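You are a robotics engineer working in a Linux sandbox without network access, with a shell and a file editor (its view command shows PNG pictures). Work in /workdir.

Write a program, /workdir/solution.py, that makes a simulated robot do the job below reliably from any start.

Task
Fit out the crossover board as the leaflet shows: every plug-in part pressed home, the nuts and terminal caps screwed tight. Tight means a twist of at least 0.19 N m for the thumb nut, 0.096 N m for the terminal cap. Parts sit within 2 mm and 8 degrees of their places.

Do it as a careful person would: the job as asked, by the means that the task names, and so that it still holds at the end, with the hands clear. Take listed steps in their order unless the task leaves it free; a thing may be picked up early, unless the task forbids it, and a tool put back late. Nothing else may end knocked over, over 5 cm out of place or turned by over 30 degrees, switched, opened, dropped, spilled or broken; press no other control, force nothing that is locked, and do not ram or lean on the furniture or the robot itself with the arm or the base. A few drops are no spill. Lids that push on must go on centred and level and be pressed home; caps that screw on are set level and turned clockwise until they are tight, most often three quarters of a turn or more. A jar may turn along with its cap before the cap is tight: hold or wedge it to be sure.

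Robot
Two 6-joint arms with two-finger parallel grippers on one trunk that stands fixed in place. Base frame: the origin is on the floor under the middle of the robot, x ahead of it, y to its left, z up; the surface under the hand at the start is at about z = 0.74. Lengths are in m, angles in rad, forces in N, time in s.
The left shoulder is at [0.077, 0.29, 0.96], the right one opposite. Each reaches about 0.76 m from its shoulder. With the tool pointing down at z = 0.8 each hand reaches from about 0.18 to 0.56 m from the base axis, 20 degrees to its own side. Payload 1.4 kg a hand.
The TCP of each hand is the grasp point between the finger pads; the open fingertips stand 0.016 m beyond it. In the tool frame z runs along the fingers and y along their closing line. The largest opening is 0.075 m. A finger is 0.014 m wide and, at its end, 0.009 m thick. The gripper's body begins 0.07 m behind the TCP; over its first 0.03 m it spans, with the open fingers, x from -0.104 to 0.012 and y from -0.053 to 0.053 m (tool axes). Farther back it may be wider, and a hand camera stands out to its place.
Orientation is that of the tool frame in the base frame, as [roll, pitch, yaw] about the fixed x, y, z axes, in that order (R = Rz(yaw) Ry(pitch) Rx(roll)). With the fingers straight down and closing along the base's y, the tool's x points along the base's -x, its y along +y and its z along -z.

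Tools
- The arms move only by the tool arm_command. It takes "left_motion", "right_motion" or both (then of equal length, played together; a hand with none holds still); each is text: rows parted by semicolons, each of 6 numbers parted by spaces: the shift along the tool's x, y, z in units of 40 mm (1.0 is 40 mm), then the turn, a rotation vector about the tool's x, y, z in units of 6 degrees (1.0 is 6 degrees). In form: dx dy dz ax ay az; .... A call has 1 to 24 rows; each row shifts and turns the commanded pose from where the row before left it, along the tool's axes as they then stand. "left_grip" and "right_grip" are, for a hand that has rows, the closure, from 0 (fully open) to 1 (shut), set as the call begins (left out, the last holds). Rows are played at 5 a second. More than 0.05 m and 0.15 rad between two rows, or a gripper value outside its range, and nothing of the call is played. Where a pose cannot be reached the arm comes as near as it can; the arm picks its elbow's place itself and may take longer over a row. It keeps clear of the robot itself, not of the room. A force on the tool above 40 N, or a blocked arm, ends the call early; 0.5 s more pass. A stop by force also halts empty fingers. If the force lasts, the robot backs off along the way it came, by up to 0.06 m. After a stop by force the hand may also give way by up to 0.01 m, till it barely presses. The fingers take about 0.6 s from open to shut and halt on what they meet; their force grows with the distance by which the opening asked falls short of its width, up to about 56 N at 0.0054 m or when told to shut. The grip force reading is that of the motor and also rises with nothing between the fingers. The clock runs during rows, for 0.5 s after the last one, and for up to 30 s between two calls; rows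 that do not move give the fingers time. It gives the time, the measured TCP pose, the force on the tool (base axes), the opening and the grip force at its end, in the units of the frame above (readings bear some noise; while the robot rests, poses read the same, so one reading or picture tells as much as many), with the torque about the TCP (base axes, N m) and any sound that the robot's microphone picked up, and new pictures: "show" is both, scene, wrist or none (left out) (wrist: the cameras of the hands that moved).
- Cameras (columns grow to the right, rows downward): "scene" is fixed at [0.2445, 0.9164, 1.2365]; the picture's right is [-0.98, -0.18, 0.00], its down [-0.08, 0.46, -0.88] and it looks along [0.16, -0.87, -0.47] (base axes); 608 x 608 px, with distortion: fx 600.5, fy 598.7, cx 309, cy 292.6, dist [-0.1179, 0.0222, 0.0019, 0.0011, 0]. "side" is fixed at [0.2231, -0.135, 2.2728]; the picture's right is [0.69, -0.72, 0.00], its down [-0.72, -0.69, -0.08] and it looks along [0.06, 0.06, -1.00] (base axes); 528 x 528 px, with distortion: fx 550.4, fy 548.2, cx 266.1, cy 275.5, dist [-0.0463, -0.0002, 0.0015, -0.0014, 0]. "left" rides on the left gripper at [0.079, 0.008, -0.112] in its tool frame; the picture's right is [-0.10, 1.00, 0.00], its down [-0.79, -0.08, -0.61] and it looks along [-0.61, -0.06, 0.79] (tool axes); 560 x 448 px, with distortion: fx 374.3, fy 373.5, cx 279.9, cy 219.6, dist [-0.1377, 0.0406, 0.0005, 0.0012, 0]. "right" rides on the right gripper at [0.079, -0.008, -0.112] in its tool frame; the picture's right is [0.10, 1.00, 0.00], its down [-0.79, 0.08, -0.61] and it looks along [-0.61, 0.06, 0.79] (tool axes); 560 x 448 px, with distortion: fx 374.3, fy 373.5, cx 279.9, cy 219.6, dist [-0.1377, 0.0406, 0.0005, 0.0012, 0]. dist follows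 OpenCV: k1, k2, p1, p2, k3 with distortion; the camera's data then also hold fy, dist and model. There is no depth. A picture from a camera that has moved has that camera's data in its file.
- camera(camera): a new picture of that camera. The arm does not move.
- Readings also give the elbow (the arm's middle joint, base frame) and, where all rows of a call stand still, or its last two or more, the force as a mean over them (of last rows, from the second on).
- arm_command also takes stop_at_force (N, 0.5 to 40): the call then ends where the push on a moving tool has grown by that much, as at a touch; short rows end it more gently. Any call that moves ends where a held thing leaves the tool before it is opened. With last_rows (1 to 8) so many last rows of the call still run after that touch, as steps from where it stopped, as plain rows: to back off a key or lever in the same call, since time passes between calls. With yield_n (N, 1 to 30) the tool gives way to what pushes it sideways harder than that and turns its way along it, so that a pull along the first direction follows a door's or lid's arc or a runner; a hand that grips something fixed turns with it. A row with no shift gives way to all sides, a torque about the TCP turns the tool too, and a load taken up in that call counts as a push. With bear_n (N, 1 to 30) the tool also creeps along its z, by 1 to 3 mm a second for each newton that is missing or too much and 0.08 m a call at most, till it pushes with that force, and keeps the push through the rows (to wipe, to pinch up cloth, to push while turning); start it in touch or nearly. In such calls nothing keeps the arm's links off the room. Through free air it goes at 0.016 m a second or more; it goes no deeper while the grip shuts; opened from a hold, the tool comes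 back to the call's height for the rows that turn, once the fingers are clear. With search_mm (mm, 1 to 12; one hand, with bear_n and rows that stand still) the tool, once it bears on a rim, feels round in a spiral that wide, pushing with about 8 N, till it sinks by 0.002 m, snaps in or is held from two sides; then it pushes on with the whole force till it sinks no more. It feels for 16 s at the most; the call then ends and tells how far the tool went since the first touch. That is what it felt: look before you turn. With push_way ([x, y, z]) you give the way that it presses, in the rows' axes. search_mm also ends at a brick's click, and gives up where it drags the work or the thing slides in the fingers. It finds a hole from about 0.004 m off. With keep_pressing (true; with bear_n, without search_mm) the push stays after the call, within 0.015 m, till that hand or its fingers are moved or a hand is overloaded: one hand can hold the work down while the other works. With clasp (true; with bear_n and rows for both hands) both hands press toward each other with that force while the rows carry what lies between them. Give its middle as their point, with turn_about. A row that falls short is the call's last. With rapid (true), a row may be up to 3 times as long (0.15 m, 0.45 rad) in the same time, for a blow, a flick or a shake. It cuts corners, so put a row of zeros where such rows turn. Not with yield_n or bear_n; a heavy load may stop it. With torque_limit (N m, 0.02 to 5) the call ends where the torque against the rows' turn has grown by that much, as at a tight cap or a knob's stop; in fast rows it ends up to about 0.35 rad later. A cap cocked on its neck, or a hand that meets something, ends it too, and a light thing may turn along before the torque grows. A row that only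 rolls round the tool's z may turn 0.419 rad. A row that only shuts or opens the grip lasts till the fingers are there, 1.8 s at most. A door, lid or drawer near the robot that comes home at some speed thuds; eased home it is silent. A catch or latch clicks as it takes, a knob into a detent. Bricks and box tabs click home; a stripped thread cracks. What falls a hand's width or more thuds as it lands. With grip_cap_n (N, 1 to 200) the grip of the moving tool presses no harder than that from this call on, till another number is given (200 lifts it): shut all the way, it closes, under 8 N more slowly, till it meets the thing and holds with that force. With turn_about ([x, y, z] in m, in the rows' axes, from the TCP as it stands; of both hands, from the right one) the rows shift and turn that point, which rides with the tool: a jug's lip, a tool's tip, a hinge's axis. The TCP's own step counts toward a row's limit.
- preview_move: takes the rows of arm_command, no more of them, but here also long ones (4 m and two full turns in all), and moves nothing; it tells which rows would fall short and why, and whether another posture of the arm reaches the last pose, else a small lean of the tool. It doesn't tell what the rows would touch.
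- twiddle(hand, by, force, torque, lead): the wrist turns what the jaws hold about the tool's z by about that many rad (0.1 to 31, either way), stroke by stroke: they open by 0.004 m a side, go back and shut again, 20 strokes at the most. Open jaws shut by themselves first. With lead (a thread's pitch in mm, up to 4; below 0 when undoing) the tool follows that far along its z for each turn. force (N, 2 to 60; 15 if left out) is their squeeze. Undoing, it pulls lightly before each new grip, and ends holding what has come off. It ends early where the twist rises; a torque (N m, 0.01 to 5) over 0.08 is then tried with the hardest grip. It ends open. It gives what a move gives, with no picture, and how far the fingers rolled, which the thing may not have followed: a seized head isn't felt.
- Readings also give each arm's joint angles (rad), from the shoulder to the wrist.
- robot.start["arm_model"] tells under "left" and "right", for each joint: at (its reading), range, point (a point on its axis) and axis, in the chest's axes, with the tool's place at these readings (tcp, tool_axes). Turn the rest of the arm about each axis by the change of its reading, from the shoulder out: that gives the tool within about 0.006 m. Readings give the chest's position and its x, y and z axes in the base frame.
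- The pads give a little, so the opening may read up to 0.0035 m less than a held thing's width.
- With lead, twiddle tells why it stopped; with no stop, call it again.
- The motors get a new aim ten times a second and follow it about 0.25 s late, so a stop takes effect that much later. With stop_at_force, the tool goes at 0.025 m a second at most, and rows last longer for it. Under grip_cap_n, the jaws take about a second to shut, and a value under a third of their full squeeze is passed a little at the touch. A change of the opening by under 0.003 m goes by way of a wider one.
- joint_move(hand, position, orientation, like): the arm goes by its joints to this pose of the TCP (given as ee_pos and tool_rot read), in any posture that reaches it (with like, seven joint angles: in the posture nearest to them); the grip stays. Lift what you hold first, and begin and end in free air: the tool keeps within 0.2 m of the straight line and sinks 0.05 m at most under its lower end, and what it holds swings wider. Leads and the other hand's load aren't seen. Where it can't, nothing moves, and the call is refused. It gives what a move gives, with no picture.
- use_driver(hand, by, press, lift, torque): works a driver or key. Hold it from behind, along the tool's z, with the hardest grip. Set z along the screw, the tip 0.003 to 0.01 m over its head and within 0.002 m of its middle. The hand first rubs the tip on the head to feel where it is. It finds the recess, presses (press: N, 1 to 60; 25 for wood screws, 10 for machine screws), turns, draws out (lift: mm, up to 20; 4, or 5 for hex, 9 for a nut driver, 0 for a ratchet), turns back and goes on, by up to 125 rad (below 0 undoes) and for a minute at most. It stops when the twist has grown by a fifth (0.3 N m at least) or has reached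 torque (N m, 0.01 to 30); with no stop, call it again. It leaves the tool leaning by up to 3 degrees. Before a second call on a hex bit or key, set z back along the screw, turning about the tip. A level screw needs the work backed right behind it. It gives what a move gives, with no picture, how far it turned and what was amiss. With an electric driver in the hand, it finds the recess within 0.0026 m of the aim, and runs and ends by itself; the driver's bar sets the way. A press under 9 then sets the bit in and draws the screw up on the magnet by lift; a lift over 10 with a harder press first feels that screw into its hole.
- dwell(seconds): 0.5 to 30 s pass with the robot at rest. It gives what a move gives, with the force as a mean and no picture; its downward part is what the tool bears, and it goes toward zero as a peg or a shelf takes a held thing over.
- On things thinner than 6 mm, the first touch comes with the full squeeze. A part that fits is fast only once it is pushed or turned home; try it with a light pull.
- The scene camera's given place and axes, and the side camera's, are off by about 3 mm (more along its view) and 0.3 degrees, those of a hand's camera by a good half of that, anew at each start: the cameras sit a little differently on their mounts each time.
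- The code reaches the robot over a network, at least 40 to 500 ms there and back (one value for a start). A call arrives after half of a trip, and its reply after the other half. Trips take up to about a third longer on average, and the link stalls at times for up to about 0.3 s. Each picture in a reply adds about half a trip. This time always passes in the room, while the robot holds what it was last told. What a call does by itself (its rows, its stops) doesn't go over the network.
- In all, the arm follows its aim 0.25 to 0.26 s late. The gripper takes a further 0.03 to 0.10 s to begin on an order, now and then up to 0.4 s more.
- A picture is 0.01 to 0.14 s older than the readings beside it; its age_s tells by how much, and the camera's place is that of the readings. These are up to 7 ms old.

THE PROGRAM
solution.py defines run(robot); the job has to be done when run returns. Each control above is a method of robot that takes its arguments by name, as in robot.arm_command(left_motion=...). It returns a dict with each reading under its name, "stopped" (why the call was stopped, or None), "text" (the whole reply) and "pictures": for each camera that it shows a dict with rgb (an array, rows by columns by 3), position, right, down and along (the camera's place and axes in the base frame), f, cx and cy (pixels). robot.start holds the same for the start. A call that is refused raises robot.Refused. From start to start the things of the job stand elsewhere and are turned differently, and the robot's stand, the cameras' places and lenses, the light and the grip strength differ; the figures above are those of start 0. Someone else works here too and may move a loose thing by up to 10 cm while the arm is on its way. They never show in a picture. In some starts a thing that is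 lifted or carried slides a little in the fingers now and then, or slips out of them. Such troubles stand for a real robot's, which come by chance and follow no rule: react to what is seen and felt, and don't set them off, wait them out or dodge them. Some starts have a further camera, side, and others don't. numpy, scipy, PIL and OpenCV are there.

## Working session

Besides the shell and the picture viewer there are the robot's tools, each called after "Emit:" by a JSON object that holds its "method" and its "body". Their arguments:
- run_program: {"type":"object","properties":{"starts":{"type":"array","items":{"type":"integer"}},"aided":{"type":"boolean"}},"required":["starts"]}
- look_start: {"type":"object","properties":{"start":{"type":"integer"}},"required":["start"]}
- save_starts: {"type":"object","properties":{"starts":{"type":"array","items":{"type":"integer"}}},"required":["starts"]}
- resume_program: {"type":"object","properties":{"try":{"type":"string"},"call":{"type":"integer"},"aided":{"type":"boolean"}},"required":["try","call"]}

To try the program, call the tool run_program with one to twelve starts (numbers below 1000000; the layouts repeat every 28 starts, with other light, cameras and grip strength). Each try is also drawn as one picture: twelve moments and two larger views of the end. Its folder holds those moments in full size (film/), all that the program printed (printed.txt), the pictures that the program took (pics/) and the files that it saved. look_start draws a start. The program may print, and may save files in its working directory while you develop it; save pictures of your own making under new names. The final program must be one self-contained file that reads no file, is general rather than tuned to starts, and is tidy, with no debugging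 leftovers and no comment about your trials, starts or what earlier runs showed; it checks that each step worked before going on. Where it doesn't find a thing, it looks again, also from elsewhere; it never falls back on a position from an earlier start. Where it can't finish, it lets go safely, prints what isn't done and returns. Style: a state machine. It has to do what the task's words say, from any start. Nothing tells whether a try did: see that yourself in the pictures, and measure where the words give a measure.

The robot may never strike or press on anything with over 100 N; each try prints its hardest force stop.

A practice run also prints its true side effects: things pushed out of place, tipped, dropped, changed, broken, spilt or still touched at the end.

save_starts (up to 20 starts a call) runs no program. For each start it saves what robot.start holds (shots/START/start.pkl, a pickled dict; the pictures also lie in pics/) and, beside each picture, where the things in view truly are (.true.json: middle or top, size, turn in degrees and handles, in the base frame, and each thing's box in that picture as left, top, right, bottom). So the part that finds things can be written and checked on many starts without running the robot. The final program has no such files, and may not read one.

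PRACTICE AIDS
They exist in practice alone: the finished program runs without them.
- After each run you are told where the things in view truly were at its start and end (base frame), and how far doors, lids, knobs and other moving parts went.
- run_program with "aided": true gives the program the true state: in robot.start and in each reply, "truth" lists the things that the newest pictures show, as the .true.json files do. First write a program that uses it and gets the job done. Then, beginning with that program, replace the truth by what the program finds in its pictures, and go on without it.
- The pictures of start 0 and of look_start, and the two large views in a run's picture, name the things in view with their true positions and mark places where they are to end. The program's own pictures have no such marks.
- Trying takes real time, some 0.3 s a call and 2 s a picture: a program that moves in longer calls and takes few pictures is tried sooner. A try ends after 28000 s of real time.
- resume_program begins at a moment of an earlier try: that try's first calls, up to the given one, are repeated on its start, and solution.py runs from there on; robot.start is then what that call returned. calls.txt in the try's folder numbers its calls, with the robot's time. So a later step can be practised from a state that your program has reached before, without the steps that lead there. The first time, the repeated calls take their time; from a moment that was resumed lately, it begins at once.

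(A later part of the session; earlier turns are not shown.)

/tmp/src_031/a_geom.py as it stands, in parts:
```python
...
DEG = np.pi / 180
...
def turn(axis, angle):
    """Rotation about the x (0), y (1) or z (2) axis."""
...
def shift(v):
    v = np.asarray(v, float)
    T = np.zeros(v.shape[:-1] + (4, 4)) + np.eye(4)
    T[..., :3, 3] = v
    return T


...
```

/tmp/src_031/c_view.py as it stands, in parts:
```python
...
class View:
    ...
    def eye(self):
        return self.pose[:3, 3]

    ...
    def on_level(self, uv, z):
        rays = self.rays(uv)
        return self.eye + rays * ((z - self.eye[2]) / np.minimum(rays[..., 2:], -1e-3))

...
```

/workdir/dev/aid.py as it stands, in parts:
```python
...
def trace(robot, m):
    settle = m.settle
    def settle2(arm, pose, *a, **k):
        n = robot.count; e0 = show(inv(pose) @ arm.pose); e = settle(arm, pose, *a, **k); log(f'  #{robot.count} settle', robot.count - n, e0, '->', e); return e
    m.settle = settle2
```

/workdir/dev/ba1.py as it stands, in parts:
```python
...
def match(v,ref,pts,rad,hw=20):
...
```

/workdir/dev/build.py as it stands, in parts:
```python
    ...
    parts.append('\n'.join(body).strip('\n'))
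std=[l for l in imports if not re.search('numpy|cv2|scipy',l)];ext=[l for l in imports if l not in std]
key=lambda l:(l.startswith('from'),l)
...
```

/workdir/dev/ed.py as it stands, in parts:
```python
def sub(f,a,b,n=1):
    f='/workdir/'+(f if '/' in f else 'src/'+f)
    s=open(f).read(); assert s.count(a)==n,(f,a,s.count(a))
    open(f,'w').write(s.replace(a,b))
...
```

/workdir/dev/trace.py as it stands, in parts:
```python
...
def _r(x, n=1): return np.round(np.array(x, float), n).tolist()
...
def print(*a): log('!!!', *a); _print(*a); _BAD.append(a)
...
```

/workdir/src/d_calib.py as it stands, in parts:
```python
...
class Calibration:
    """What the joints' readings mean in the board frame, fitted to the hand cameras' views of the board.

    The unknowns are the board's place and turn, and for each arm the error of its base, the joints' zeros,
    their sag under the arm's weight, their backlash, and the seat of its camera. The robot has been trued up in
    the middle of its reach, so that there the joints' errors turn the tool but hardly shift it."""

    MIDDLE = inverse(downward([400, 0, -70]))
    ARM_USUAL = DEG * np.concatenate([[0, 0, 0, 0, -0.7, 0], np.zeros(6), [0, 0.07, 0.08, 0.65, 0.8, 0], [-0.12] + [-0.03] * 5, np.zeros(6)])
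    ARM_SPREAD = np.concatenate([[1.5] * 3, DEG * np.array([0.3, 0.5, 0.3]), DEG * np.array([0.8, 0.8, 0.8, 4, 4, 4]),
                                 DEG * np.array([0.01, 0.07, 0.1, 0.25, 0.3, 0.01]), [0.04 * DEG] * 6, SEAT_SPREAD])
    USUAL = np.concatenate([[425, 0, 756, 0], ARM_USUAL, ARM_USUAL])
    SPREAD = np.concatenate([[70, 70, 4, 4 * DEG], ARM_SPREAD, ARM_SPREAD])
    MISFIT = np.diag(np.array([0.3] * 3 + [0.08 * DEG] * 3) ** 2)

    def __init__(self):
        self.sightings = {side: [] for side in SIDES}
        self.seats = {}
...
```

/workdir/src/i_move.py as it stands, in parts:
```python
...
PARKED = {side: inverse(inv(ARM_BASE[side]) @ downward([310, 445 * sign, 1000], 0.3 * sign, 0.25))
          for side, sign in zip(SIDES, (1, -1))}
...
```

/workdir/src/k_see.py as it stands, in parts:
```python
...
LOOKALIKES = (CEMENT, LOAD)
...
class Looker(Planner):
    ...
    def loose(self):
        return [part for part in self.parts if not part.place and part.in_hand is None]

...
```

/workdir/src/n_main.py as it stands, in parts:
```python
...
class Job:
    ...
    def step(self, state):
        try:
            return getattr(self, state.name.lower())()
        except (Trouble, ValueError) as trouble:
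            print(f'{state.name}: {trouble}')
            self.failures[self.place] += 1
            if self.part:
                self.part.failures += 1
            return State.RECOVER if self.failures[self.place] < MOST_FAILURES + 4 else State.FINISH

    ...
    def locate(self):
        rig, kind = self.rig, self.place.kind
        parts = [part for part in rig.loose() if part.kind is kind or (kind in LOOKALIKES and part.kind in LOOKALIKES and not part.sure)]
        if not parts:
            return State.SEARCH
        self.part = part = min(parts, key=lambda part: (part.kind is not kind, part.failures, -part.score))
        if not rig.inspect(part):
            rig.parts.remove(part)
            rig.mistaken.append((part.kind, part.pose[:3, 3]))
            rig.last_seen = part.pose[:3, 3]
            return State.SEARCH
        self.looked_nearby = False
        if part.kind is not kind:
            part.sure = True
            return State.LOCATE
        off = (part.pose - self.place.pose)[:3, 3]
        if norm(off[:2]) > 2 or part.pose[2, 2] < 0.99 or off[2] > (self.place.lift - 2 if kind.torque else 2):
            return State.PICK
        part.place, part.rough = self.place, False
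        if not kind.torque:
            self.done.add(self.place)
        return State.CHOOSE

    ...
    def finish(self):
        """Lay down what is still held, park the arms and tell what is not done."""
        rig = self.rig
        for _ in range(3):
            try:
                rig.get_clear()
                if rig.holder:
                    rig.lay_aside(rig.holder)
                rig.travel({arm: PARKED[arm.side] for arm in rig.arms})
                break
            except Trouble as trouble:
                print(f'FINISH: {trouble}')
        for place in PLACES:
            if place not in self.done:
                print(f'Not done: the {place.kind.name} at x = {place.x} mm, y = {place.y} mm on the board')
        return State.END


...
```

```bash
cd /workdir; cat src/h_rig.py src/i_move.py
```

```text
from g_space import *
import re


# ----------------------------------------------------------------- the arms

STICTION = np.array([3.0, 7.0, 5.0, 4.0, 4.5, 4.5]) * 1e-3
STIFFNESS = np.array([80, 80, 80, 10, 10, 10.0])
ROW_UNITS = np.repeat([40, 6 * DEG], 3)
ROW_SHIFT, ROW_TURN = 42.0, 0.135


class Trouble(Exception):
    """A step did not work out."""


class Arm:
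    """One arm: its readings, the aim that its motors hold, and what it carries.

    Adrift means that the controller has changed the aim by itself, so that it is only roughly known; the record of it
    also wanders a little with each move since the arm was last anchored."""

    def __init__(self, side, calibration, reply):
        self.side, self.calibration = side, calibration
        self.joints = self.aim = inverse(inv(ARM_BASE[side]) @ read_pose(reply, side))
        self.heading = self.sense = np.zeros(6)
        self.trim = np.eye(4)
        self.load = self.clear_opening = None
        self.adrift, self.moves = False, 0
        self.read(reply)

    def read(self, reply):
        joints = inverse(inv(ARM_BASE[self.side]) @ read_pose(reply, self.side))
        self.sense = np.clip(self.sense + self.heading * np.abs(joints - self.joints) / 0.003, -1, 1)
        self.joints, self.readings = joints, list(reply[self.side + '_joint angles'])
        self.opening = 1000 * reply[self.side + '_grip_width']
        self.squeeze = reply[self.side + '_grasp_force']
        self.force = np.array(reply.get(self.side + '_mean force', reply[self.side + '_wrist_force']), float)

    def aim_through(self, aims):
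        """The rows of arm_command that take the motors through these aims."""
        aims = np.vstack([self.aim, aims])
        for step in np.diff(aims, axis=0):
            self.heading = np.where(np.abs(step) > 0.0005, np.sign(step), self.heading)
        self.aim, self.moves = aims[-1], self.moves + 1
        poses = forward(aims)
        rows = untwist(inv(poses[:-1]) @ poses[1:]) / ROW_UNITS
        return ';'.join(' '.join(f'{value:.6f}' for value in row) for row in rows)

    @property
    def pose(self):
        return self.calibration.tool(self.side, self.joints, self.sense) @ self.trim

    @property
    def has_lost_load(self):
        return bool(self.load) and self.opening < 4

    @property
    def mount(self):
        return self.calibration.arms[self.side]['mount']

    @property
    def hand(self):
        return Hand(self.pose, self.opening)

    def solve(self, pose):
        return self.calibration.joints(self.side, pose @ inv(self.trim))

    def tool(self, joints):
        return self.calibration.tool(self.side, joints)

    @property
    def foot(self):
        return self.calibration.arms[self.side]['foot']

    def posture(self, joints):
        """The angles that the joints truly have at these readings."""
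        return inverse(inv(self.foot) @ self.tool(joints))

    def leeway(self, joints):
        """How far the joints keep from the ends of their ranges, both as read and truly."""
        return np.minimum(joint_room(joints), joint_room(self.posture(joints)) + 0.02)

    def links(self, joints):
        return place_balls(self.foot, link_balls(self.posture(joints)))

    def balls(self, joints, opening=None):
        """The whole arm, with what it carries, as balls."""
        hand = hand_balls(self.opening if opening is None else opening)
        if self.load:
            hand = np.vstack([hand, place_balls(self.load.in_hand, part_balls(self.load.kind))])
        return np.concatenate([self.links(joints), place_balls(self.tool(joints), hand)], -2)

    @staticmethod
    def spares_itself(joints):
        """Whether the hand keeps clear of its own arm, and the wrist of the arm's base."""
        links = link_balls(joints)
        return ((ball_gaps(place_balls(forward(joints), BODY_BALLS[[0, 2, -1]]), links[:, :6]) > 5)
                & (links[:, 6, 0] * np.cos(joints[:, 0]) + links[:, 6, 1] * np.sin(joints[:, 0]) > 90))

    def can_take(self, joints, room=0.05):
        """Whether the joints are in range, with the hand clear of its own arm."""
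        fine = joint_room(joints) > room
        fine[fine] = self.leeway(joints[fine]) > room
        fine[fine] = self.spares_itself(joints[fine])
        return fine

    def strain(self, joints, point, force, torque=(0, 0, 0)):
        """How far beyond the joints the motors have to aim for a force (N) at a point of the tool, and a torque (N m)."""
        poses = self.tool(joints[..., None, :] + 1e-4 * np.vstack([np.zeros(6), np.eye(6)])) @ shift(point)
        moves = untwist(inv(poses[..., :1, :, :]) @ poses[..., 1:, :, :]) / 1e-4
        axes = np.swapaxes(poses[..., 0, :3, :3], -1, -2)
        wrench = np.concatenate([axes @ np.multiply(force, 1e-3)[..., None], axes @ np.asarray(torque, float)[..., None]], -2)
        return (moves @ wrench)[..., 0] / STIFFNESS

    def sag(self, joints):
        """How far beyond the joints the motors have to aim to bear what the hand holds."""
        if not (self.load and self.load.kind.weight):
            return 0 * joints
        return self.strain(joints, self.load.in_hand[:3, 3], self.load.kind.weight * EZ)

    @property
    def slack(self):
        """By how much friction, or a touch, keeps the joints from the aim."""
        return self.aim - self.joints - self.sag(self.joints)

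    @property
    def overreach(self):
        """The part of the slack that friction cannot account for."""
        return self.slack - np.clip(self.slack, -2 * STICTION, 2 * STICTION)

    @property
    def is_at_aim(self):
        return np.abs(self.overreach).max() < 0.003

    def aims(self, path):
        """Aims that draw the joints along the path in spite of their friction and their load."""
        slack, aims = self.slack - self.overreach, []
        for joints, step in zip(path, np.diff(np.vstack([self.joints, path]), axis=0)):
            slack = np.clip(slack + 1.5 * step, np.minimum(slack, -STICTION), np.maximum(slack, STICTION))
            aims.append(joints + slack)
        return np.array(aims) + self.sag(path)


def pace(paths, speed=1.0):
    """Dense joint paths of any lengths as rows of one length that start and end gently."""
    fine = np.linspace(0, 1, 100)

    def at(path, shares):
        return np.stack([np.interp(shares, np.linspace(0, 1, len(path)), column) for column in path.T], -1)

    effort = 1e-6
    for path in paths.values():
        poses = forward(at(path, fine))
        steps = untwist(inv(poses[:-1]) @ poses[1:])
        effort = np.maximum(effort, np.maximum(norm(steps[:, :3]) / ROW_SHIFT, norm(steps[:, 3:]) / ROW_TURN))
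    spent = np.concatenate([[0], np.cumsum(effort)])
    count = int(spent[-1] / speed * 1.1 + 1.7)
    weights = np.minimum(1, 0.5 * np.minimum(np.arange(count) + 1.2, count - np.arange(count)))
    shares = np.interp(np.cumsum(weights) / weights.sum() * spent[-1], spent, fine)
    return {key: at(path, shares) for key, path in paths.items()}


class Rig:
    """Both arms, moved and read in the board frame."""

    def __init__(self, robot):
        self.robot = robot
        self.calibration = Calibration()
        self.sounds = []
        self.arms = [Arm(side, self.calibration, robot.start) for side in SIDES]

    def other(self, arm):
        return self.arms[1 - self.arms.index(arm)]

    def call(self, tool, **arguments):
        reply = getattr(self.robot, tool)(**arguments)
        for arm in self.arms:
            arm.read(reply)
        self.sounds += re.findall(r'\w+', ' '.join(re.findall('heard:(.*)', reply['text'])))
        return reply

    def play(self, aims, grips=None, hold=0, show='none', expected=(), **options):
        """Send the motors through the aims; grips are openings in mm. Only the expected reasons may stop them short."""
        aims = {arm: np.vstack([rows] + [rows[-1:]] * hold) for arm, rows in aims.items()}
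        count = len(next(iter(aims.values())))
        for first in range(0, count, 24):
            arguments = {arm.side + '_grip': float(np.clip(1 - opening / OPEN, 0, 1)) for arm, opening in (grips or {}).items()}
            before = {arm: arm.aim for arm in aims}
            for arm, rows in aims.items():
                arguments[arm.side + '_motion'] = arm.aim_through(rows[first:first + 24])
            try:
                reply = self.call('arm_command', show=show if first + 24 >= count else 'none', **arguments, **options)
            except self.robot.Refused as refusal:
                for arm in aims:
                    arm.aim = before[arm]
                raise Trouble(f'a move was refused: {refusal}')
            for arm in aims:
                arm.adrift |= f'{arm.side} hand out of reach' in reply['text']
            if reply['stopped']:
                arrived = 'blocked' in reply['stopped'] and first + 24 >= count and all(arm.is_at_aim for arm in aims)
                for arm in aims:
                    arm.aim, arm.moves = arm.joints.copy(), np.inf
                if not (arrived or any(reason in reply['stopped'] for reason in expected)):
                    raise Trouble('a move was ' + reply['stopped'])
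                break
        if any(arm.has_lost_load for arm in self.arms):
            raise Trouble('the part has slipped out of the fingers')
        return reply

    def anchor(self, arm):
        """Give an arm in free air a known aim again, if it needs that."""
        if arm.adrift or arm.moves > 8:
            aim = arm.joints + arm.sag(arm.joints)
            pose = ARM_BASE[arm.side] @ forward(aim)
            try:
                self.call('joint_move', hand=arm.side, position=(pose[:3, 3] / 1000).tolist(), like=arm.readings,
                          orientation=Rotation.from_matrix(pose[:3, :3]).as_euler('xyz').tolist())
                arm.aim, arm.adrift, arm.moves = aim, False, 0
            except self.robot.Refused:
                arm.aim = arm.aim - arm.overreach * arm.adrift

    def follow(self, paths, speed=1.0, **options):
        """Move the arms together along joint paths."""
        rows = pace({arm: np.vstack([arm.joints + arm.overreach, arm.joints, path]) for arm, path in paths.items()}, speed)
        return self.play({arm: arm.aims(path) for arm, path in rows.items()}, **options)

    def press(self, arm, point, force, torque=(0, 0, 0), rows=3, **options):
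        """Stay put, and build up a force at a point of the tool, and a torque."""
        goal = arm.joints + arm.strain(arm.joints, point, force, torque)
        return self.play({arm: np.linspace(arm.aim, goal, rows + 1)[1:]}, hold=2, expected=['blocked'], **options)

    def line(self, arm, pose):
        path = arm.solve(between(arm.pose, pose, 8))
        if arm.leeway(path).min() < -0.02:
            raise Trouble('a pose is out of reach')
        return path

    def slide(self, arm, pose, speed=0.3, **options):
        """Move the tool on a straight line."""
        return self.follow({arm: self.line(arm, pose)}, speed, **options)

    def settle(self, arm, pose):
        """Nudge the fingertips, by a few mm at a time, to where the tool pose puts them; returns the miss that is left."""
        for allowed in (1, 1, 1.5, 3, np.inf):
            miss = apply(pose, FINGER_TIP * EZ) - apply(arm.pose, FINGER_TIP * EZ)
            if norm(miss) < allowed:
                return miss
            step = arm.solve(shift(0.8 * miss / max(norm(miss) / 4, 1)) @ arm.pose) - arm.solve(arm.pose)
            against = np.clip(arm.slack, -STICTION, STICTION) * (arm.slack * step < 0)
            self.play({arm: (arm.aim + step - against)[None]}, hold=1)

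    def grip(self, arm, opening, **options):
        return self.play({arm: arm.aim[None]}, {arm: opening}, **options)

    def view(self, arm, picture):
        view = View(picture, arm.pose @ arm.mount)
        view.free = hand_mask(view, arm.mount, arm.opening + 2 * bool(arm.load))
        view.cover(np.vstack([arm.links(arm.joints)[:6], self.other(arm).balls(self.other(arm).joints)]))
        view.hands = [each.hand for each in self.arms]
        return view

    def learn(self, arm, view, solids):
        """Look for the board in a fresh view; where it shows, improve the calibration and the view's pose."""
        calibration, side = self.calibration, arm.side
        if view.sees(view.project(PRINT_LINES[:, 2])).sum() < 14:
            return False
        found = track_board(view, solids, np.clip(2 * calibration.doubt(side, arm.joints), 1.5, 8))
        if found is None:
            return False
        pose, information = found[:2]
        calibration.add(side, arm.joints, arm.sense, pose, information)
        calibration.fit(1)
        expected = calibration.camera(side, arm.joints, arm.sense) @ PIVOT
        gain = np.linalg.solve(information + np.linalg.inv(3 * calibration.MISFIT), information)
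        view.pose = expected @ twist(gain @ untwist(inv(expected) @ pose @ PIVOT)) @ inv(PIVOT)
        arm.trim = inv(calibration.tool(side, arm.joints, arm.sense)) @ view.pose @ inv(arm.mount)
        view.hands = [each.hand for each in self.arms]
        return True
from h_rig import *
from itertools import islice, repeat


# ------------------------------------------------------- moving about the bench

PARKED = {side: inverse(inv(ARM_BASE[side]) @ downward([310, 445 * sign, 1000], 0.3 * sign, 0.25))
          for side, sign in zip(SIDES, (1, -1))}
TRAVEL_GAP = 14.0


class NoWay(Trouble):
    """The arms cannot get to where they are wanted."""


class Part:
    """A part, with its pose on the bench or in a hand.

    The score tells how well pictures bear the pose out. Rough means that only its whereabouts are known, sure that
    its kind is, oriented that its top is, and steady that its seat in the fingers is."""

    def __init__(self, kind, pose, score=0.0, rough=False):
        self.kind, self.pose, self.score, self.rough = kind, pose, score, rough
        self.sure = self.oriented = self.steady = False
        self.in_hand = self.place = None
        self.failures = self.moves = 0

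    @property
    def upright(self):
        return self.pose[2, 2] > 0.9

    @property
    def solids(self):
        kind = self.kind
        if self.rough:
            return [Solid(shift(self.pose[:3, 3]), [norm(kind.half[1:]) + 3] * 2 + [kind.half.max() + 5], True)]
        body = Solid(self.pose, kind.half, kind.round)
        if not kind.pitch or self.place:
            return [body]
        pins = self.pose @ shift([0, 0, -kind.half[2] - PIN_LENGTH / 2])
        return [body, Solid(pins, [1, kind.pitch / 2 + 1, PIN_LENGTH / 2])]


class Mover(Rig):
    """The rig, with what it knows of the things around it."""

    def __init__(self, robot):
        super().__init__(robot)
        self.parts = []
        self.backdrop = [BACK_OF_BENCH]
        self.random = np.random.default_rng(0)

    def things(self, skip=None):
        """What stands on the board and the table."""
        return FITTINGS + [solid for part in self.parts if part is not skip and part.in_hand is None for solid in part.solids]

    def obstacles(self, skip=None):
        beam = Solid(self.calibration.arms['base'] @ BEAM.pose, BEAM.half)
        return [TABLE_TOP, beam] + self.backdrop + BOARD + RAILS + self.things(skip)

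    def room(self, arm, joints, opening=None, skip=None):
        """How far the arm keeps from the obstacles at each set of joint angles."""
        return gaps(arm.balls(joints, opening)[..., 1:, :], self.obstacles(skip))

    def room_between(self, joints, openings):
        """How far the arms keep from each other, at their joint angles and openings."""
        a, b = (arm.balls(joints[arm], openings[arm]) for arm in self.arms)
        links = len(LINK_BALLS) + 2
        return np.min([hand_gaps(balls, arm.tool(joints[arm]), openings[arm]) for arm, balls in zip(self.arms, (b, a))]
                      + [ball_gaps(a[..., :links, :], b[..., :links, :]) - 10], 0)

    def backed(self, arm, joints, back):
        return np.clip(self.calibration.joints(arm.side, arm.tool(joints) @ shift([0, 0, -back])), JOINT_LOW, JOINT_HIGH)

    def raised(self, arm, joints, height):
        lifted = self.calibration.joints(arm.side, shift([0, 0, height]) @ arm.tool(joints))
        return lifted if arm.leeway(lifted) > 0.02 else np.clip(joints + np.array([0, -1.5, 1, 0, 0, 0]) * height / 400,
                                                                JOINT_LOW + 0.03, JOINT_HIGH - 0.03)

    def routes(self, arm, start, goal, opening):
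        """Joint paths from the start to the goal that keep clear of the obstacles, the plainest first."""
        leave, arrive = self.backed(arm, start, 60), self.backed(arm, goal, 60)
        detours = [[], [arrive], [leave], [leave, arrive]]
        for height in (50, 110):
            up, over = self.raised(arm, start, height), self.raised(arm, goal, height)
            detours += [[self.raised(arm, (start + goal) / 2, height)], [up], [over], [up, over]]
        detours += [[leave, PARKED[arm.side], arrive], [up, PARKED[arm.side], over]]
        detours += [[up, (up + over) / 2 + self.random.normal(0, 0.4, 6), over] for _ in range(25)]
        for detour in detours:
            path = interpolate([start] + detour + [goal])
            if all(arm.leeway(joints) > -0.03 for joints in detour) and arm.spares_itself(path[2:-2]).all():
                if keeps_clear(self.room(arm, path, opening), TRAVEL_GAP):
                    yield path

    def clear_paths(self, stands, goals, openings):
        """Paths on which the arms that have goals get there from their stands at the same time, if there are any."""
        choices = [self.routes(arm, stands[arm], goals[arm], openings[arm]) if arm in goals
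                   else repeat(np.array([stands[arm]] * 2)) for arm in self.arms]
        for pair in islice(zip(*choices), 14 if len(goals) == 1 else 2):
            paths = dict(zip(self.arms, pair))
            rows = {arm: np.vstack([stands[arm], path]) for arm, path in pace(paths, 0.6).items()}
            if keeps_clear(self.room_between(rows, openings), 20):
                return {arm: paths[arm] for arm in goals}

    def schedules(self, goals):
        """Ways to reach the goals in stages: at once, in turn, and with one arm or both parked first."""
        yield [goals]
        for parked in range(3):
            for order in (self.arms, self.arms[::-1]):
                stages = [{arm: PARKED[arm.side]} for arm in order[::-1][:parked]] + [{arm: goals[arm]} for arm in order if arm in goals]
                if len(stages) > 1:
                    yield stages

    def travel(self, goals, grips=None, **options):
        """Take one arm or both to joint angles, and their fingers to the openings in grips."""
        grips = grips or {}
        openings = {arm: max(arm.opening, grips.get(arm, 0)) for arm in self.arms}
        for stages in self.schedules(goals):
            stands, plan = {arm: arm.joints for arm in self.arms}, []
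            for stage in stages:
                plan.append(self.clear_paths(stands, stage, openings))
                stands |= stage
                if not plan[-1] or (stage is not stages[-1] and self.room_between(stands, openings) < 20):
                    break
            else:
                for paths in plan[:-1]:
                    self.run_paths(paths, grips)
                return self.run_paths(plan[-1], grips, **options)
        raise NoWay('there is no clear way')

    def run_paths(self, paths, grips, **options):
        for arm in paths:
            self.anchor(arm)
            arm.trim = np.eye(4)
        reply = self.follow(paths, grips={arm: grips[arm] for arm in grips if arm in paths}, hold=1, **options)
        miss = max(norm((forward(arm.joints) - forward(path[-1]))[:3, 3]) for arm, path in paths.items())
        if miss > 20:
            for arm in paths:
                if arm.adrift:
                    self.anchor(arm)
            self.follow({arm: path[np.argmin(norm(path - arm.joints))::-1] for arm, path in paths.items()}, 0.6)
        for arm in paths:
            arm.moves += np.inf if miss > 10 else 0
        if miss > 20:
            raise Trouble('an arm has been held up on its way')
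        return reply

    def picture(self, camera, reply=None):
        """The camera's picture in the reply, or else a new one."""
        return (reply or {}).get('pictures', {}).get(camera) or self.robot.camera(camera=camera)['pictures'][camera]

    def look(self, arm, reply=None):
        view = self.view(arm, self.picture(arm.side, reply))
        carried = [Solid(each.pose @ each.load.in_hand, each.load.kind.half + 2, each.load.kind.round)
                   for each in self.arms if each.load]
        self.learn(arm, view, self.things() + carried + [self.other(arm).hand] * self.are_close())
        return view

    def are_close(self):
        return bool(norm(self.arms[0].pose[:3, 3] - self.arms[1].pose[:3, 3]) < 330)

    def viewpoints(self, arm, target, distances=(180, 240), elevations=(55, 88), apart_from=(), aims=(2, 19), count=1):
        """Joint angles at which the hand's camera has the target ahead of its fingers, the nearest first."""
        draw = lambda low, high: self.random.uniform(low, high, 3000)
        bearing = turn(2, draw(-np.pi, np.pi)) @ turn(1, (90 + draw(*elevations)) * DEG)
        cameras = (shift(target) @ bearing @ shift(-draw(*distances)[:, None] * EZ) @ turn(2, draw(-np.pi, np.pi))
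                   @ turn(0, -draw(*aims) * DEG))
        joints = self.calibration.joints(arm.side, cameras @ inv(arm.mount))
        cost = norm((joints - arm.joints) * [2, 2, 1.5, 1, 1, 0.7]) + 0.004 * norm(cameras[:, :3, 3] - target)
        cost += 2 * np.maximum(0.6 + (cameras @ inv(arm.mount))[:, 2, 2], 0)
        for view in apart_from:
            cost += 6 * np.maximum(0.55 - norm(unit(view.eye - target) + bearing[:, :3, 2]), 0)
        order = np.flatnonzero(arm.can_take(joints, 0.06 if self.calibration.sightings[arm.side] else 0.3))
        order, found = order[np.argsort(cost[order])], []
        for batch in (order[:8], order[8:80]):
            if len(batch) and len(found) < count:
                found += list(joints[batch[self.room(arm, joints[batch], None if arm.load else OPEN) > 20]])
        return found[:count]

    def look_from(self, arm, joints):
        return self.look(arm, self.go_alone(arm, joints, None if arm.load else OPEN))

    def go_alone(self, arm, joints, opening=None):
        """Take an arm to joint angles and a picture from there, with the other arm out of the way."""
        idle = self.other(arm)
        goals = {arm: joints} | ({idle: PARKED[idle.side]} if np.abs(idle.joints - PARKED[idle.side]).max() > 0.1 else {})
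        return self.travel(goals, {arm: opening} if opening else {}, show='wrist' if len(goals) == 1 else 'none')


def keeps_clear(room, gap):
    """Whether a path keeps the gap, or near its ends at least no less than the ends themselves."""
    steps = np.arange(len(room))
    return bool(np.all(room >= np.minimum(gap, np.minimum(room[0] + steps, room[-1] + steps[::-1]) - 1.5)))
```

```bash
cd /workdir; grep -n "squeeze\|on_level" dev/harness.py dev/trace.py src/*.py | head; grep -n -A22 "def likeness" src/*.py | cut -d- -f3- ; awk 'length>135{print FILENAME": "FNR": "length}' src/*.py
```

```text
dev/trace.py:86:def _wr(m, o, n, arm, pose, grasp, span, torque): log('      wrench', _at(m), o, _r(torque, 2), 'F', _r(arm.squeeze))
src/c_view.py:49:    def on_level(self, uv, z):
src/h_rig.py:37:        self.squeeze = reply[self.side + '_grasp_force']
src/f_paint.py:79:def likeness(kind, pose, views, solids=()):
    """How much more of the part's colour there is on its body than around it."""
    corners = part_outline(kind, np.zeros(3))[0][:, 2]
    inside, outside = [], []
    for view in views:
        uv = view.project(apply(pose, corners))
        if np.any(uv < -900):
            continue
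        hull, middle = cv2.convexHull(uv.astype(np.float32))[:, 0], uv.mean(0)
        rim = (hull + np.linspace(0, 0.75, 4)[:, None, None] * (np.roll(hull, 1, 0) - hull)).reshape(-1, 2) - middle
        rings = ([0.3 * rim, 0.55 * rim, 0.8 * rim], [rim + 4 * view.scale(pose[:3, 3]) * unit(rim)])
        for shares, ring in zip((inside, outside), rings):
            points = view.eye + view.rays(middle + np.vstack(ring)) * (norm(view.eye - pose[:3, 3]) - 5)
            points = points[view.in_sight(points, solids)]
            shares += list(own_colour(kind, paint(view, points)))
    return np.sum(inside) / (len(inside) + 10) - 0.7 * np.sum(outside) / (len(outside) + 10)
src/d_calib.py: 28: 141
src/e_hand.py: 20: 146
src/i_move.py: 110: 137
src/j_grasp.py: 123: 145
src/j_grasp.py: 359: 142
src/l_work.py: 142: 137
src/n_main.py: 78: 137
```

```bash
cd /workdir; cat src/j_grasp.py
```

```text
from i_move import *
import heapq
from functools import partial


# ------------------------------------------------------------------- grasps
# A grasp is the tool's pose in the part's frame.

APPROACH = 42.0
MARGINS = (7.0, 4.5, 3.0)
PASSING_COST, RELAY_COST = 4.0, 5.5
PICK_TILTS = np.array([-48, -40, -30, -20, -11, -5, 0, 5, 11, 20, 30, 40, 48])


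class Grasps:
    """A set of grasps of one kind of part, each with the width held and a cost."""

    def __init__(self, kind, poses, cost=None):
        self.kind, self.poses = kind, poses
        x, y, z = np.abs(poses[:, :3, 1]).T
        across = kind.size[0] * np.hypot(x, y) if kind.round else kind.size[0] * x + kind.size[1] * y
        self.width = across + z * (kind.size[2] + PIN_LENGTH * bool(kind.pitch))
        self.cost = np.zeros(len(poses)) if cost is None else cost

    def __len__(self):
        return len(self.poses)

    def __getitem__(self, which):
        return Grasps(self.kind, self.poses[which], self.cost[which])

    def plus(self, cost):
        """The grasps that stay possible when a further cost is added, the cheapest first."""
        total = self.cost + cost
        return Grasps(self.kind, self.poses, total)[np.argsort(total)[:np.isfinite(total).sum()]]

    def firmness(self):
        """The area (mm2) of the part's flank that lies well inside the pads."""
        half = self.kind.half
        low, high = self.kind.flank
        up, across = np.linspace(low + 0.5, high - 0.5, 12), np.linspace(-0.9, 0.9, 1 if self.kind.round else 8)
        breadth = np.full(len(self), 5.0) if self.kind.round else half[:2].sum() - self.width / 2
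        sideways = np.cross(self.poses[:, :3, 1], EZ) * (breadth * (not self.kind.round))[:, None]
        points = (up[:, None, None] * EZ + across[:, None] * sideways[:, None, None]).reshape(len(self), -1, 3)
        x, _, z = np.moveaxis(apply(inv(self.poses), points), -1, 0)
        depth = np.min([7 - np.abs(x), FINGER_TIP - z, z + 8], 0)
        return np.clip(depth / 3, 0, 1).mean(1) * 2 * (high - low) * breadth

    def tip_heights(self):
        """How far the fingers stay above the part's bottom."""
        return apply(self.poses, FINGER_POINTS)[..., 2].min(1) + self.kind.half[2]

    def varied(self, count):
        """The cheapest few for each direction of the tool and each height of the fingertips on a plug-in part."""
        heights = np.round((self.poses[:, 2, 3] + FINGER_TIP * self.poses[:, 2, 2]) / 3) * bool(self.kind.pitch)
        return self.first_of(np.c_[np.round(self.poses[:, :3, 1:3].reshape(-1, 6), 2), heights], count)

    def first_of(self, keys, count=1):
        """The cheapest few for each row of keys, the cheapest first."""
        group = np.unique(keys + 0.0, axis=0, return_inverse=True)[1].ravel()
        order = np.lexsort((self.cost, group))
        return self[order[np.arange(len(order)) - np.searchsorted(group[order], group[order]) < count]].plus(0)


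def grasp_family(kind, closings, approach, tilts, offsets, depth_step):
    """Grasps that close along the given axes and come from near the given direction, all in the part's frame."""
    reach = norm(kind.half)
    places = shift([[x, 0, z] for x in offsets for z in np.arange(-reach - 12, reach - 8, depth_step)])
    turns = np.array([frame(np.cross(closing, approach), approach - closing * (closing @ approach), np.zeros(3))
                      for closing in closings])
    grasps = Grasps(kind, ((turns[:, None] @ turn(1, np.array(tilts) * DEG))[:, :, None] @ places).reshape(-1, 4, 4))
    firmness = grasps.firmness()
    return grasps.plus(np.where(firmness > 24, (150 if kind is CAN else 60) / (firmness + 1), np.inf))


def closing_axes(kind, count):
    angles = np.arange(count if kind.round else 4) * 2 * np.pi / (count if kind.round else 4)
    return np.stack([np.cos(angles), np.sin(angles), 0 * angles], -1)


def from_above(grasps):
    """Those grasps that leave the foot of an upright part free, and bear on its middle."""
    heights, middle = grasps.tip_heights(), apply(grasps.poses, np.array([[0, 0, 8.0]]))[:, 0, :2]
    return grasps.plus(np.where(heights > 2.4, ramp(heights, 4.5, 2) + 0.01 * norm(middle) ** 2, np.inf))


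@lru_cache(None)
def head_grasps(kind):
    """Grasps with which a part may be fitted; for a part without pins, all close along its y."""
    closings, offsets = (closing_axes(kind, 36), (-4, 0, 4)) if kind.pitch else ([EY], (0,))
    return from_above(grasp_family(kind, closings, -EZ, (-35, -25, -12, 0, 12, 25, 35), offsets, 1.0)).varied(1)


@lru_cache(None)
def passing_grasps(kind):
    """Grasps from the sides and from below, for a hand that holds a part only until the other takes it back."""
    families = [grasp_family(kind, closing_axes(kind, 8), -EZ, tilts, offsets, 1.5)
                for tilts, offsets in (((90, 270), np.array([1.5, 4.5]) - kind.half[2]), ((180,), (0,)))]
    poses, cost = (np.concatenate([getattr(family, name) for family in families]) for name in ('poses', 'cost'))
    return Grasps(kind, poses, cost).plus(0.02 * np.sum(poses[:, :3, 2] * poses[:, :3, 3], -1) + 0.5).varied(1)


def square_grasps(part):
    """Grasps from above that close squarely on the flanks of a loose part."""
    kind, down = part.kind, -part.pose[2, :3]
    if kind.round and abs(down[2]) < 0.8:
        closings = np.outer([1, -1], unit(np.cross(down, EZ)))
    else:
        closings = [axis for axis in closing_axes(kind, 24) if abs(axis @ down) < 0.75]
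    grasps = grasp_family(kind, closings, down, PICK_TILTS, range(-12, 13, 3) if len(closings) < 5 else (0,), 1.0)
    return from_above(grasps) if part.upright and not kind.pitch else grasps


def makeshift_grasps(part, lean=0.0):
    """Grasps from above that close in any direction, lean off the level; good enough to move a part to a better place."""
    kind = part.kind
    turns = downward(part.pose[:3, 3], np.arange(0, 360, 10)[:, None] * DEG, PICK_TILTS * DEG).reshape(-1, 4, 4)
    turns = inv(part.pose) @ turns @ turn(0, lean)
    turns = turns @ shift(np.outer(turns[:, 2, 1], [0, -PIN_LENGTH / 2 * bool(kind.pitch), 0]))
    poses = (turns[:, None] @ shift([[x, 0, z] for x in (-6, -3, 0, 3, 6) for z in np.arange(-22, -5, 1.5)])).reshape(-1, 4, 4)
    line = np.linspace(-0.8, 0.8, 4)
    x, y, z = np.moveaxis(apply(inv(poses), np.stack(np.meshgrid(line, line, line), -1).reshape(-1, 3) * kind.half), -1, 0)
    between = np.clip(np.minimum(8.5 - np.abs(x), FINGER_TIP - z) / 3, 0, 1)
    held = 2 * np.prod(kind.size) ** (2 / 3) * np.minimum(*[(between * (side * (y - y.mean(1, keepdims=True)) > 0)).mean(1) for side in (1, -1)])
    along = np.abs(poses[:, :3, 1])
    square = np.maximum(np.hypot(along[:, 0], along[:, 1]), along[:, 2]) if kind.round else along.max(1)
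    grasps = Grasps(kind, poses)
    held *= (grasps.firmness() > 40) | (along[:, 2] > 0.7) | (not kind.round)
    return grasps.plus(np.where(held > 50, 200 / (held + 1) + 7 * (1 - square) + 0.7 * along[:, 2], np.inf))


def open_balls(openings):
    """The hand as balls, for each of the openings."""
    return hand_balls(0) + np.multiply.outer(np.minimum(openings, OPEN), hand_balls(1) - hand_balls(0))


def hands_apart(kind, grasp, others):
    """How far two hands keep from each other when the part goes from the grasp to each of the others."""
    width = Grasps(kind, grasp[None]).width[0]
    relative = inv(grasp) @ others.poses
    room = np.full(len(others), -1.0)
    for taken in np.unique(others.width.round()):
        which = np.flatnonzero(others.width.round() == taken)
        gap = np.full(len(which), np.inf)
        for giver, taker, back in ((width, taken + 2 * MARGINS[1], 0), (width + 2 * MARGINS[2], taken, 0),
                                   (width, taken + 2 * MARGINS[1], 15), (width + 2 * MARGINS[2], taken, -15)):
            live = gap > 1
            poses = shift([0, 0, -min(back, 0)]) @ relative[which[live]] @ shift([0, 0, -max(back, 0)])
            gap[live] = np.minimum(gap[live], hands_gap(poses, giver, taker))
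        room[which] = gap
    return room


def takers(kind, grasp, choices):
    """Those of the choices with which the other hand can take a part over from the grasp."""
    choices = choices[choices.poses[:, :3, 2] @ grasp[:3, 2] < 0.45]
    room = hands_apart(kind, grasp, choices)
    choices = choices.plus(np.where(room > 1.5, 4 / np.maximum(room, 1) + 2 * ramp(room, 3, 1.5), np.inf))
    return choices.first_of(np.round(choices.poses[:, :3, 1:3].reshape(-1, 6), 2))


class Planner(Mover):
    """Chooses how to take a part, and how to pass it between the hands until one can fit it."""

    def posture_cost(self, arm, tools, lift):
        """What speaks against each tool pose; infinite if it is out of reach, also when lifted or drawn back."""
        joints = self.calibration.joints(arm.side, np.stack([tools, shift([0, 0, lift]) @ tools, tools @ shift([0, 0, -APPROACH])]))
        leeway, elbow = arm.leeway(joints).min(0), np.minimum(joints, arm.posture(joints))[..., 2].min(0)
        fine = (leeway > 0.04) & (tools[:, 2, 2] < -0.6)
        fine[fine] = arm.can_take(joints[0, fine], 0.04)
        cost = 0.08 / np.maximum(leeway, 0.01) + 10 * ramp(elbow, 0.9, 0.4) ** 2
        return np.where(fine, cost + 5 * (1 + tools[:, 2, 2]), np.inf)

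    def room_cost(self, arm, tools, openings, skip=None, backs=(0, 8, 20, APPROACH)):
        """What speaks against the room that the hand has on its way in; only the fingertips may go down to the table."""
        obstacles, room = self.obstacles(skip), np.full(len(tools), 8.0)
        balls = open_balls(openings)
        padded = balls + np.clip(0.08 * (6 - balls[..., 2:3]), 0, 6) * [0, 0, 0, 1]
        for back in backs:
            live = np.flatnonzero(room > 1)
            poses = tools[live] @ shift([0, 0, -back])
            there = place_balls(poses, padded[live])
            room[live] = np.min([room[live], gaps(there, obstacles[2:], 8.0), 5 * gaps(there, obstacles[:1], 2.0),
                                 self.beam_room(arm, poses, balls[live])], 0)
        live = np.flatnonzero(room > 1)
        room[live] *= gaps(arm.links(self.calibration.joints(arm.side, tools[live]))[:, 1:], obstacles) > 8
        return np.where(room > 1, 1.5 / np.maximum(room, 1), np.inf)

    def beam_room(self, arm, tools, balls):
        """How far the hand keeps from the robot's own beam, both truly and by the readings that its controller goes by."""
        true, room = inv(self.calibration.arms['base']) @ tools, np.full(len(tools), np.inf)
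        near = true[:, 0, 3] < 320
        read = ARM_BASE[arm.side] @ forward(self.calibration.joints(arm.side, tools[near]))
        room[near] = np.minimum(*[gaps(place_balls(poses, balls[near]), [BEAM], 8.0) for poses in (true[near], read)])
        return room

    def stand_cost(self, arm, tools, openings, lift, skip=None):
        cost = self.posture_cost(arm, tools, lift)
        live = np.isfinite(cost)
        cost[live] += self.room_cost(arm, tools[live], np.broadcast_to(openings, cost.shape)[live], skip)
        return cost

    def can_press(self, arm, tools, openings):
        """Whether the motors can aim as far beyond each tool pose as it takes to press a part home."""
        joints = self.calibration.joints(arm.side, shift([0, 0, PIN_LENGTH / 2]) @ tools)
        aims = joints + arm.strain(joints, FINGER_TIP * EZ, [0, 0, -20])
        return (joint_room(aims) > 0) & (self.beam_room(arm, arm.tool(aims), open_balls(openings)) > 0)

    def margins(self, arm, part, grasps):
        """How much wider than the part the fingers had best be on each side (zero if there is no room), and the cost of that."""
        margin, cost = np.zeros(len(grasps)), np.full(len(grasps), np.inf)
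        for each in MARGINS:
            todo, fresh = cost > 3 / each + 0.2, cost.copy()
            fresh[todo] = self.room_cost(arm, part.pose @ grasps.poses[todo], grasps.width[todo] + 2 * each, part) + 3 / each
            margin, cost = np.where(fresh < cost, each, margin), np.minimum(fresh, cost)
        return margin, cost

    def pick_grasps(self, arm, part, grasps):
        """Those of the grasps with which the arm can take a loose part up."""
        tips = apply(part.pose @ grasps.poses, np.array([[-7, 0, FINGER_TIP], [7, 0, FINGER_TIP]]))
        grasps = grasps[tips[..., 2].min(1) > TABLE + 0.5]
        grasps = grasps.plus(self.posture_cost(arm, part.pose @ grasps.poses, 30))
        grasps = grasps[np.isfinite(self.room_cost(arm, part.pose @ grasps.poses, grasps.width + 2 * MARGINS[2], part, (0,)))]
        grasps = grasps.varied(3)[:600]
        eyes = (part.pose @ grasps.poses @ shift([0, 0, -APPROACH]) @ arm.mount)[:, :3, 3]
        blind = np.any([solid.hides(part.pose[:3, 3], eyes) for solid in self.things(part)], 0)
        return grasps.plus(self.margins(arm, part, grasps)[1] + 1.5 * blind + self.random.uniform(0, 1.5 * part.failures, len(grasps)))

    def fitting(self, arm, place, grasps):
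        """For each grasp: the cost of fitting a part with it, the part's pose for that, and how far it can be screwed."""
        kind = place.kind
        turns = np.arange(0, 360, 180 if kind.pitch else 7.5) * DEG
        poses = place.pose @ turn(2, turns)
        tools = (poses @ grasps.poses[:, None]).reshape(-1, 4, 4)
        openings = np.repeat(grasps.width, len(turns)) + 2 * MARGINS[0 if kind.torque else 2]
        cost = self.stand_cost(arm, tools, openings, place.lift + 15)
        if kind.pitch:
            live = np.flatnonzero(np.isfinite(cost))
            cost[live[~self.can_press(arm, tools[live], openings[live])]] = np.inf
        cost = cost.reshape(len(grasps), len(turns))
        spans = np.zeros(cost.shape)
        if kind.torque:
            worst = np.maximum.accumulate([np.roll(cost, steps, 1) for steps in range(28)])
            strokes = worst[6:] + 10 / turns[6:28, None, None]
            cost, spans = strokes.min(0), turns[6 + strokes.argmin(0)]
        best = np.arange(len(grasps)), cost.argmin(1)
        return cost[best], poses[best[1]], spans[best]

    def fitting_grasps(self, arm, place):
        grasps = head_grasps(place.kind)
        grasps = grasps.plus(self.fitting(arm, place, grasps)[0])[:700]
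        if place.kind.pitch:
            return grasps
        poses = turn(2, np.arange(0, 360, 30) * DEG) @ grasps.poses[:, None]
        return Grasps(place.kind, poses.reshape(-1, 4, 4), np.repeat(grasps.cost, 12))

    def direct_grasps(self, arm, place, grasps):
        """Those of the grasps with which the arm can go on to fit the part itself."""
        grasps = grasps[grasps.poses[:, 2, 2] < -0.6]
        if not place.kind.pitch:
            grasps = grasps.first_of(np.round(grasps.poses[:, 2], 1))
        grasps = grasps[:80]
        return grasps.plus(self.fitting(arm, place, grasps)[0])

    def meetings(self, giver, grasp, taken, back=APPROACH):
        """Joint angles at which the giver offers a part in mid-air, and at which the other hand waits, back mm short of
        its pose taken; that may be a stack of poses to choose from."""
        taker = self.other(giver)
        middle = self.calibration.arms['base'][1, 3]
        spots = self.random.uniform([-70, middle - 130, 75], [70, middle + 130, 230], (6000, 3))
        parts = twist(np.c_[spots, Rotation.random(6000, self.random).as_rotvec()])
        tools = np.stack([parts @ grasp, parts @ taken])
        tools = tools[:, np.all(tools[..., 2, 2] < 0.35, 0)]
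        cost, stands = 0.002 * tools[0, :, 2, 3], []
        for arm, poses in zip((giver, taker), tools):
            joints = self.calibration.joints(arm.side, np.stack([poses, poses @ shift([0, 0, -back])]))
            room = arm.leeway(joints).min(0)
            cost += np.where(room > 0.08, 0.08 / np.maximum(room, 0.08) + 0.15 * norm(joints[0] - arm.joints), np.inf)
            stands.append(joints)
        order = np.argsort(cost)[:min(np.isfinite(cost).sum(), 48)]
        for best in np.split(order, [6, 18]):
            (give, leave), (take, wait) = stands[0][:, best], stands[1][:, best]
            fine = giver.can_take(give) & taker.can_take(take) & (ball_gaps(giver.links(give), taker.links(take)) > 20)
            for arm, joints in ((giver, give), (giver, leave), (taker, take), (taker, wait)):
                fine &= self.room(arm, joints) > 20
            fine &= hand_gaps(giver.links(give), taker.tool(take), 40) > 15
            fine &= hand_gaps(taker.links(take), giver.tool(give), 40) > 15
            yield from zip(give[fine], wait[fine])

    def plan_way(self, place, starts, most=3):
        """The cheapest chain of (arm, grasp) from one of the arms' start grasps to a grasp that fits the part, with
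        most handovers at most, and its cost."""
        kind, queue = place.kind, []
        finals = {arm: self.fitting_grasps(arm, place) for arm in self.arms} if most else {}
        least = {arm: grasps.cost.min(initial=np.inf) for arm, grasps in finals.items()}

        def add(cost, way, arm, grasps, done):
            ahead = 0 if done else 2.5 + min(PASSING_COST + least[self.other(arm)], 2 * PASSING_COST + 2.5 + least[arm])
            for grasp, more in zip(grasps.poses, grasps.cost):
                if np.isfinite(ahead):
                    heapq.heappush(queue, (cost + more + ahead, self.random.random(), cost + more, way + [(arm, grasp)], done))

        for arm, grasps in starts.items():
            add(0, [], arm, self.direct_grasps(arm, place, grasps)[:1], True)
            if most:
                add(0, [], arm, grasps.varied(1)[:60], False)
        for _ in range(150):
            if not queue:
                break
            *_, cost, way, done = heapq.heappop(queue)
            arm, grasp = way[-1]
            if done and all(next(self.meetings(a, g, h), None) for (a, g), (_, h) in zip(way, way[1:])):
                return way, cost
            if not done:
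                taker = self.other(arm)
                add(cost + PASSING_COST, way, taker, takers(kind, grasp, finals[taker])[:3], True)
                if len(way) < most:
                    add(cost + PASSING_COST, way, taker, takers(kind, grasp, passing_grasps(kind))[:4], False)
        return None, np.inf

    def best_way(self, part, place):
        """The chain of (arm, grasp) that takes a loose part to its place, and its cost; none if it had better be moved first."""
        starts = {arm: self.pick_grasps(arm, part, square_grasps(part)) for arm in self.arms}
        if part.kind.pitch or not part.upright:
            return self.plan_way(place, starts)
        way, cost = self.plan_way(place, starts, 0)
        pick, fit = (min(grasps.cost.min(initial=np.inf) for grasps in sets)
                     for sets in (starts.values(), (self.fitting_grasps(arm, place) for arm in self.arms)))
        return (way, cost) if cost < pick + fit + RELAY_COST * (1 + part.moves) else (None, np.inf)

    def best_shift(self, part):
        """An arm and a grasp with which a loose part can at least be moved, or None."""
        families = [square_grasps] + [partial(makeshift_grasps, lean=lean * DEG) for lean in (0, 12, -12, 20, -20)]
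        options = []
        for family in families:
            for arm in self.arms:
                grasps = self.pick_grasps(arm, part, family(part))
                options += [(cost, arm, grasp) for cost, grasp in zip(grasps.cost[:1], grasps.poses)]
            if options and min(cost for cost, *_ in options) < 4.8:
                break
        return min(options, key=lambda option: option[0])[1:] if options else None

    def free_places(self, arm, part, goal):
        """Poses in which the arm can let its part go on the open table, those with room and near the goal first."""
        kind, grasp = part.kind, inv(part.in_hand)
        spots = np.stack(np.meshgrid(np.arange(TABLE_FRONT + 20, 230, 12), np.arange(-500, 540, 12), TABLE + 8), -1).reshape(-1, 3)
        radius = kind.half[0] if kind.round and not kind.pitch else norm(kind.half[1:]) + 4
        room = gaps(np.c_[spots, np.full(len(spots), radius)][:, None], self.obstacles()[2:], 35)
        room = np.minimum(room, 3 * (spots[:, 0] - TABLE_FRONT - radius) + 10)
        stretch = np.maximum(norm((spots - arm.foot[:3, 3])[:, :2]) - 480, 0)
        cost = np.where(room > 5, 30 / np.maximum(room, 5) + 0.015 * norm((spots - goal)[:, :2]) + 0.03 * stretch, np.inf)
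        sides = [(np.eye(4), 6 * bool(kind.pitch)), (turn(0, np.pi), 5)]
        sides += [(turn(1, np.pi / 2) @ turn(2, roll), 4 * (not kind.pitch) + 3 * (abs(np.sin(roll)) > 0.5 and not kind.round))
                  for roll in np.arange(0, 360, 15 if kind.round else 90) * DEG]
        fingers, options = place_balls(grasp, hand_balls(arm.opening + 2 * MARGINS[2]))[:2 * len(FINGER_POINTS), :3], []
        for side, extra in sides:
            bottom, tips = (apply(side, points)[:, 2].min() for points in (part_balls(kind)[:, :3], fingers))
            drop = max(bottom - tips + 1.5, 0)
            if (side @ grasp)[2, 2] < -0.6 and drop < 15:
                options += [(shift([0, 0, drop - bottom - 8]) @ turn(2, yaw) @ side, extra + drop / 2) for yaw in np.arange(0, 360, 15) * DEG]
        for _ in range(80 * bool(options)):
            spot = spots[np.argmin(cost)]
            if not np.isfinite(cost.min()):
                return
            cost[norm(spots - spot) < 20] = np.inf
            poses = shift(spot) @ np.array([pose for pose, _ in options])
            against = self.stand_cost(arm, shift([0, 0, 2]) @ poses @ grasp, arm.opening + 2 * MARGINS[2], 30)
            against += [extra for _, extra in options]
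            if against.min() < np.inf:
                cost[norm(spots - spot) < 35] = np.inf
                yield poses[np.argmin(against)]
```

```bash
cd /workdir; python - <<'E'
import sys,re; sys.path.insert(0,'dev')
from ed import *
sub('src/c_view.py',"""    def on_level(self, uv, z):
        rays = self.rays(uv)
        return self.eye + rays * ((z - self.eye[2]) / np.minimum(rays[..., 2:], -1e-3))

""","")
sub('src/h_rig.py',"        self.squeeze = reply[self.side + '_grasp_force']\n","")
sub('dev/trace.py',", 'F', _r(arm.squeeze))",")")
sub('src/n_main.py',"            except Trouble as trouble:\n                print(f'FINISH","            except (Trouble, ValueError) as trouble:\n                print(f'FINISH")
sub('src/d_calib.py',"    ARM_USUAL = DEG * np.concatenate([[0, 0, 0, 0, -0.7, 0], np.zeros(6), [0, 0.07, 0.08, 0.65, 0.8, 0], [-0.12] + [-0.03] * 5, np.zeros(6)])",
"    ARM_USUAL = DEG * np.concatenate([[0, 0, 0, 0, -0.7, 0], np.zeros(6), [0, 0.07, 0.08, 0.65, 0.8, 0], [-0.12] + [-0.03] * 5,\n                                      np.zeros(6)])")
sub('src/j_grasp.py',"    held = 2 * np.prod(kind.size) ** (2 / 3) * np.minimum(*[(between * (side * (y - y.mean(1, keepdims=True)) > 0)).mean(1) for side in (1, -1)])",
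"    halves = [(between * (side * (y - y.mean(1, keepdims=True)) > 0)).mean(1) for side in (1, -1)]\n    held = 2 * np.prod(kind.size) ** (2 / 3) * np.minimum(*halves)")
sub('src/j_grasp.py',"                options += [(shift([0, 0, drop - bottom - 8]) @ turn(2, yaw) @ side, extra + drop / 2) for yaw in np.arange(0, 360, 15) * DEG]",
"                options += [(shift([0, 0, drop - bottom - 8]) @ turn(2, yaw) @ side, extra + drop / 2)\n                            for yaw in np.arange(0, 360, 15) * DEG]")
sub('src/i_move.py',"                stages = [{arm: PARKED[arm.side]} for arm in order[::-1][:parked]] + [{arm: goals[arm]} for arm in order if arm in goals]",
"                stages = [{arm: PARKED[arm.side]} for arm in order[::-1][:parked]]\n                stages += [{arm: goals[arm]} for arm in order if arm in goals]")
sub('src/n_main.py',"        parts = [part for part in rig.loose() if part.kind is kind or (kind in LOOKALIKES and part.kind in LOOKALIKES and not part.sure)]",
"        parts = [part for part in rig.loose()\n                 if part.kind is kind or (kind in LOOKALIKES and part.kind in LOOKALIKES and not part.sure)]")
sub('dev/build.py',"std=[l for l in imports","""merged={}
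for l in imports:
    m=re.match(r'from (\\S+) import (.*)',l)
    if m: merged.setdefault(m[1],set()).update(m[2].split(', '))
imports=[l for l in imports if l.startswith('import')]+[f"from {k} import {', '.join(sorted(v))}" for k,v in merged.items()]
std=[l for l in imports""")
E
sed -n 20p src/e_hand.py; sed -n 142p src/l_work.py; grep -n "on_level\|squeeze" dev/harness.py dev/trace.py
```

```text
    ((-7, 0, 7), (0, 9), 16), ((-7, 7), (0, 9), 10), ((-11.5,), (0, 4.5), 8.5), ((7, -14, -22, -29.5), (0.3, 9), 3.5), ((7, -29.5), (0.3, 9), -4),
                  - np.mean(hand.hides(160 * way, part_balls(kind)[:, :3])) - 0.5 * sum(norm(way - side) < 0.6 * leeway for side in used)
```

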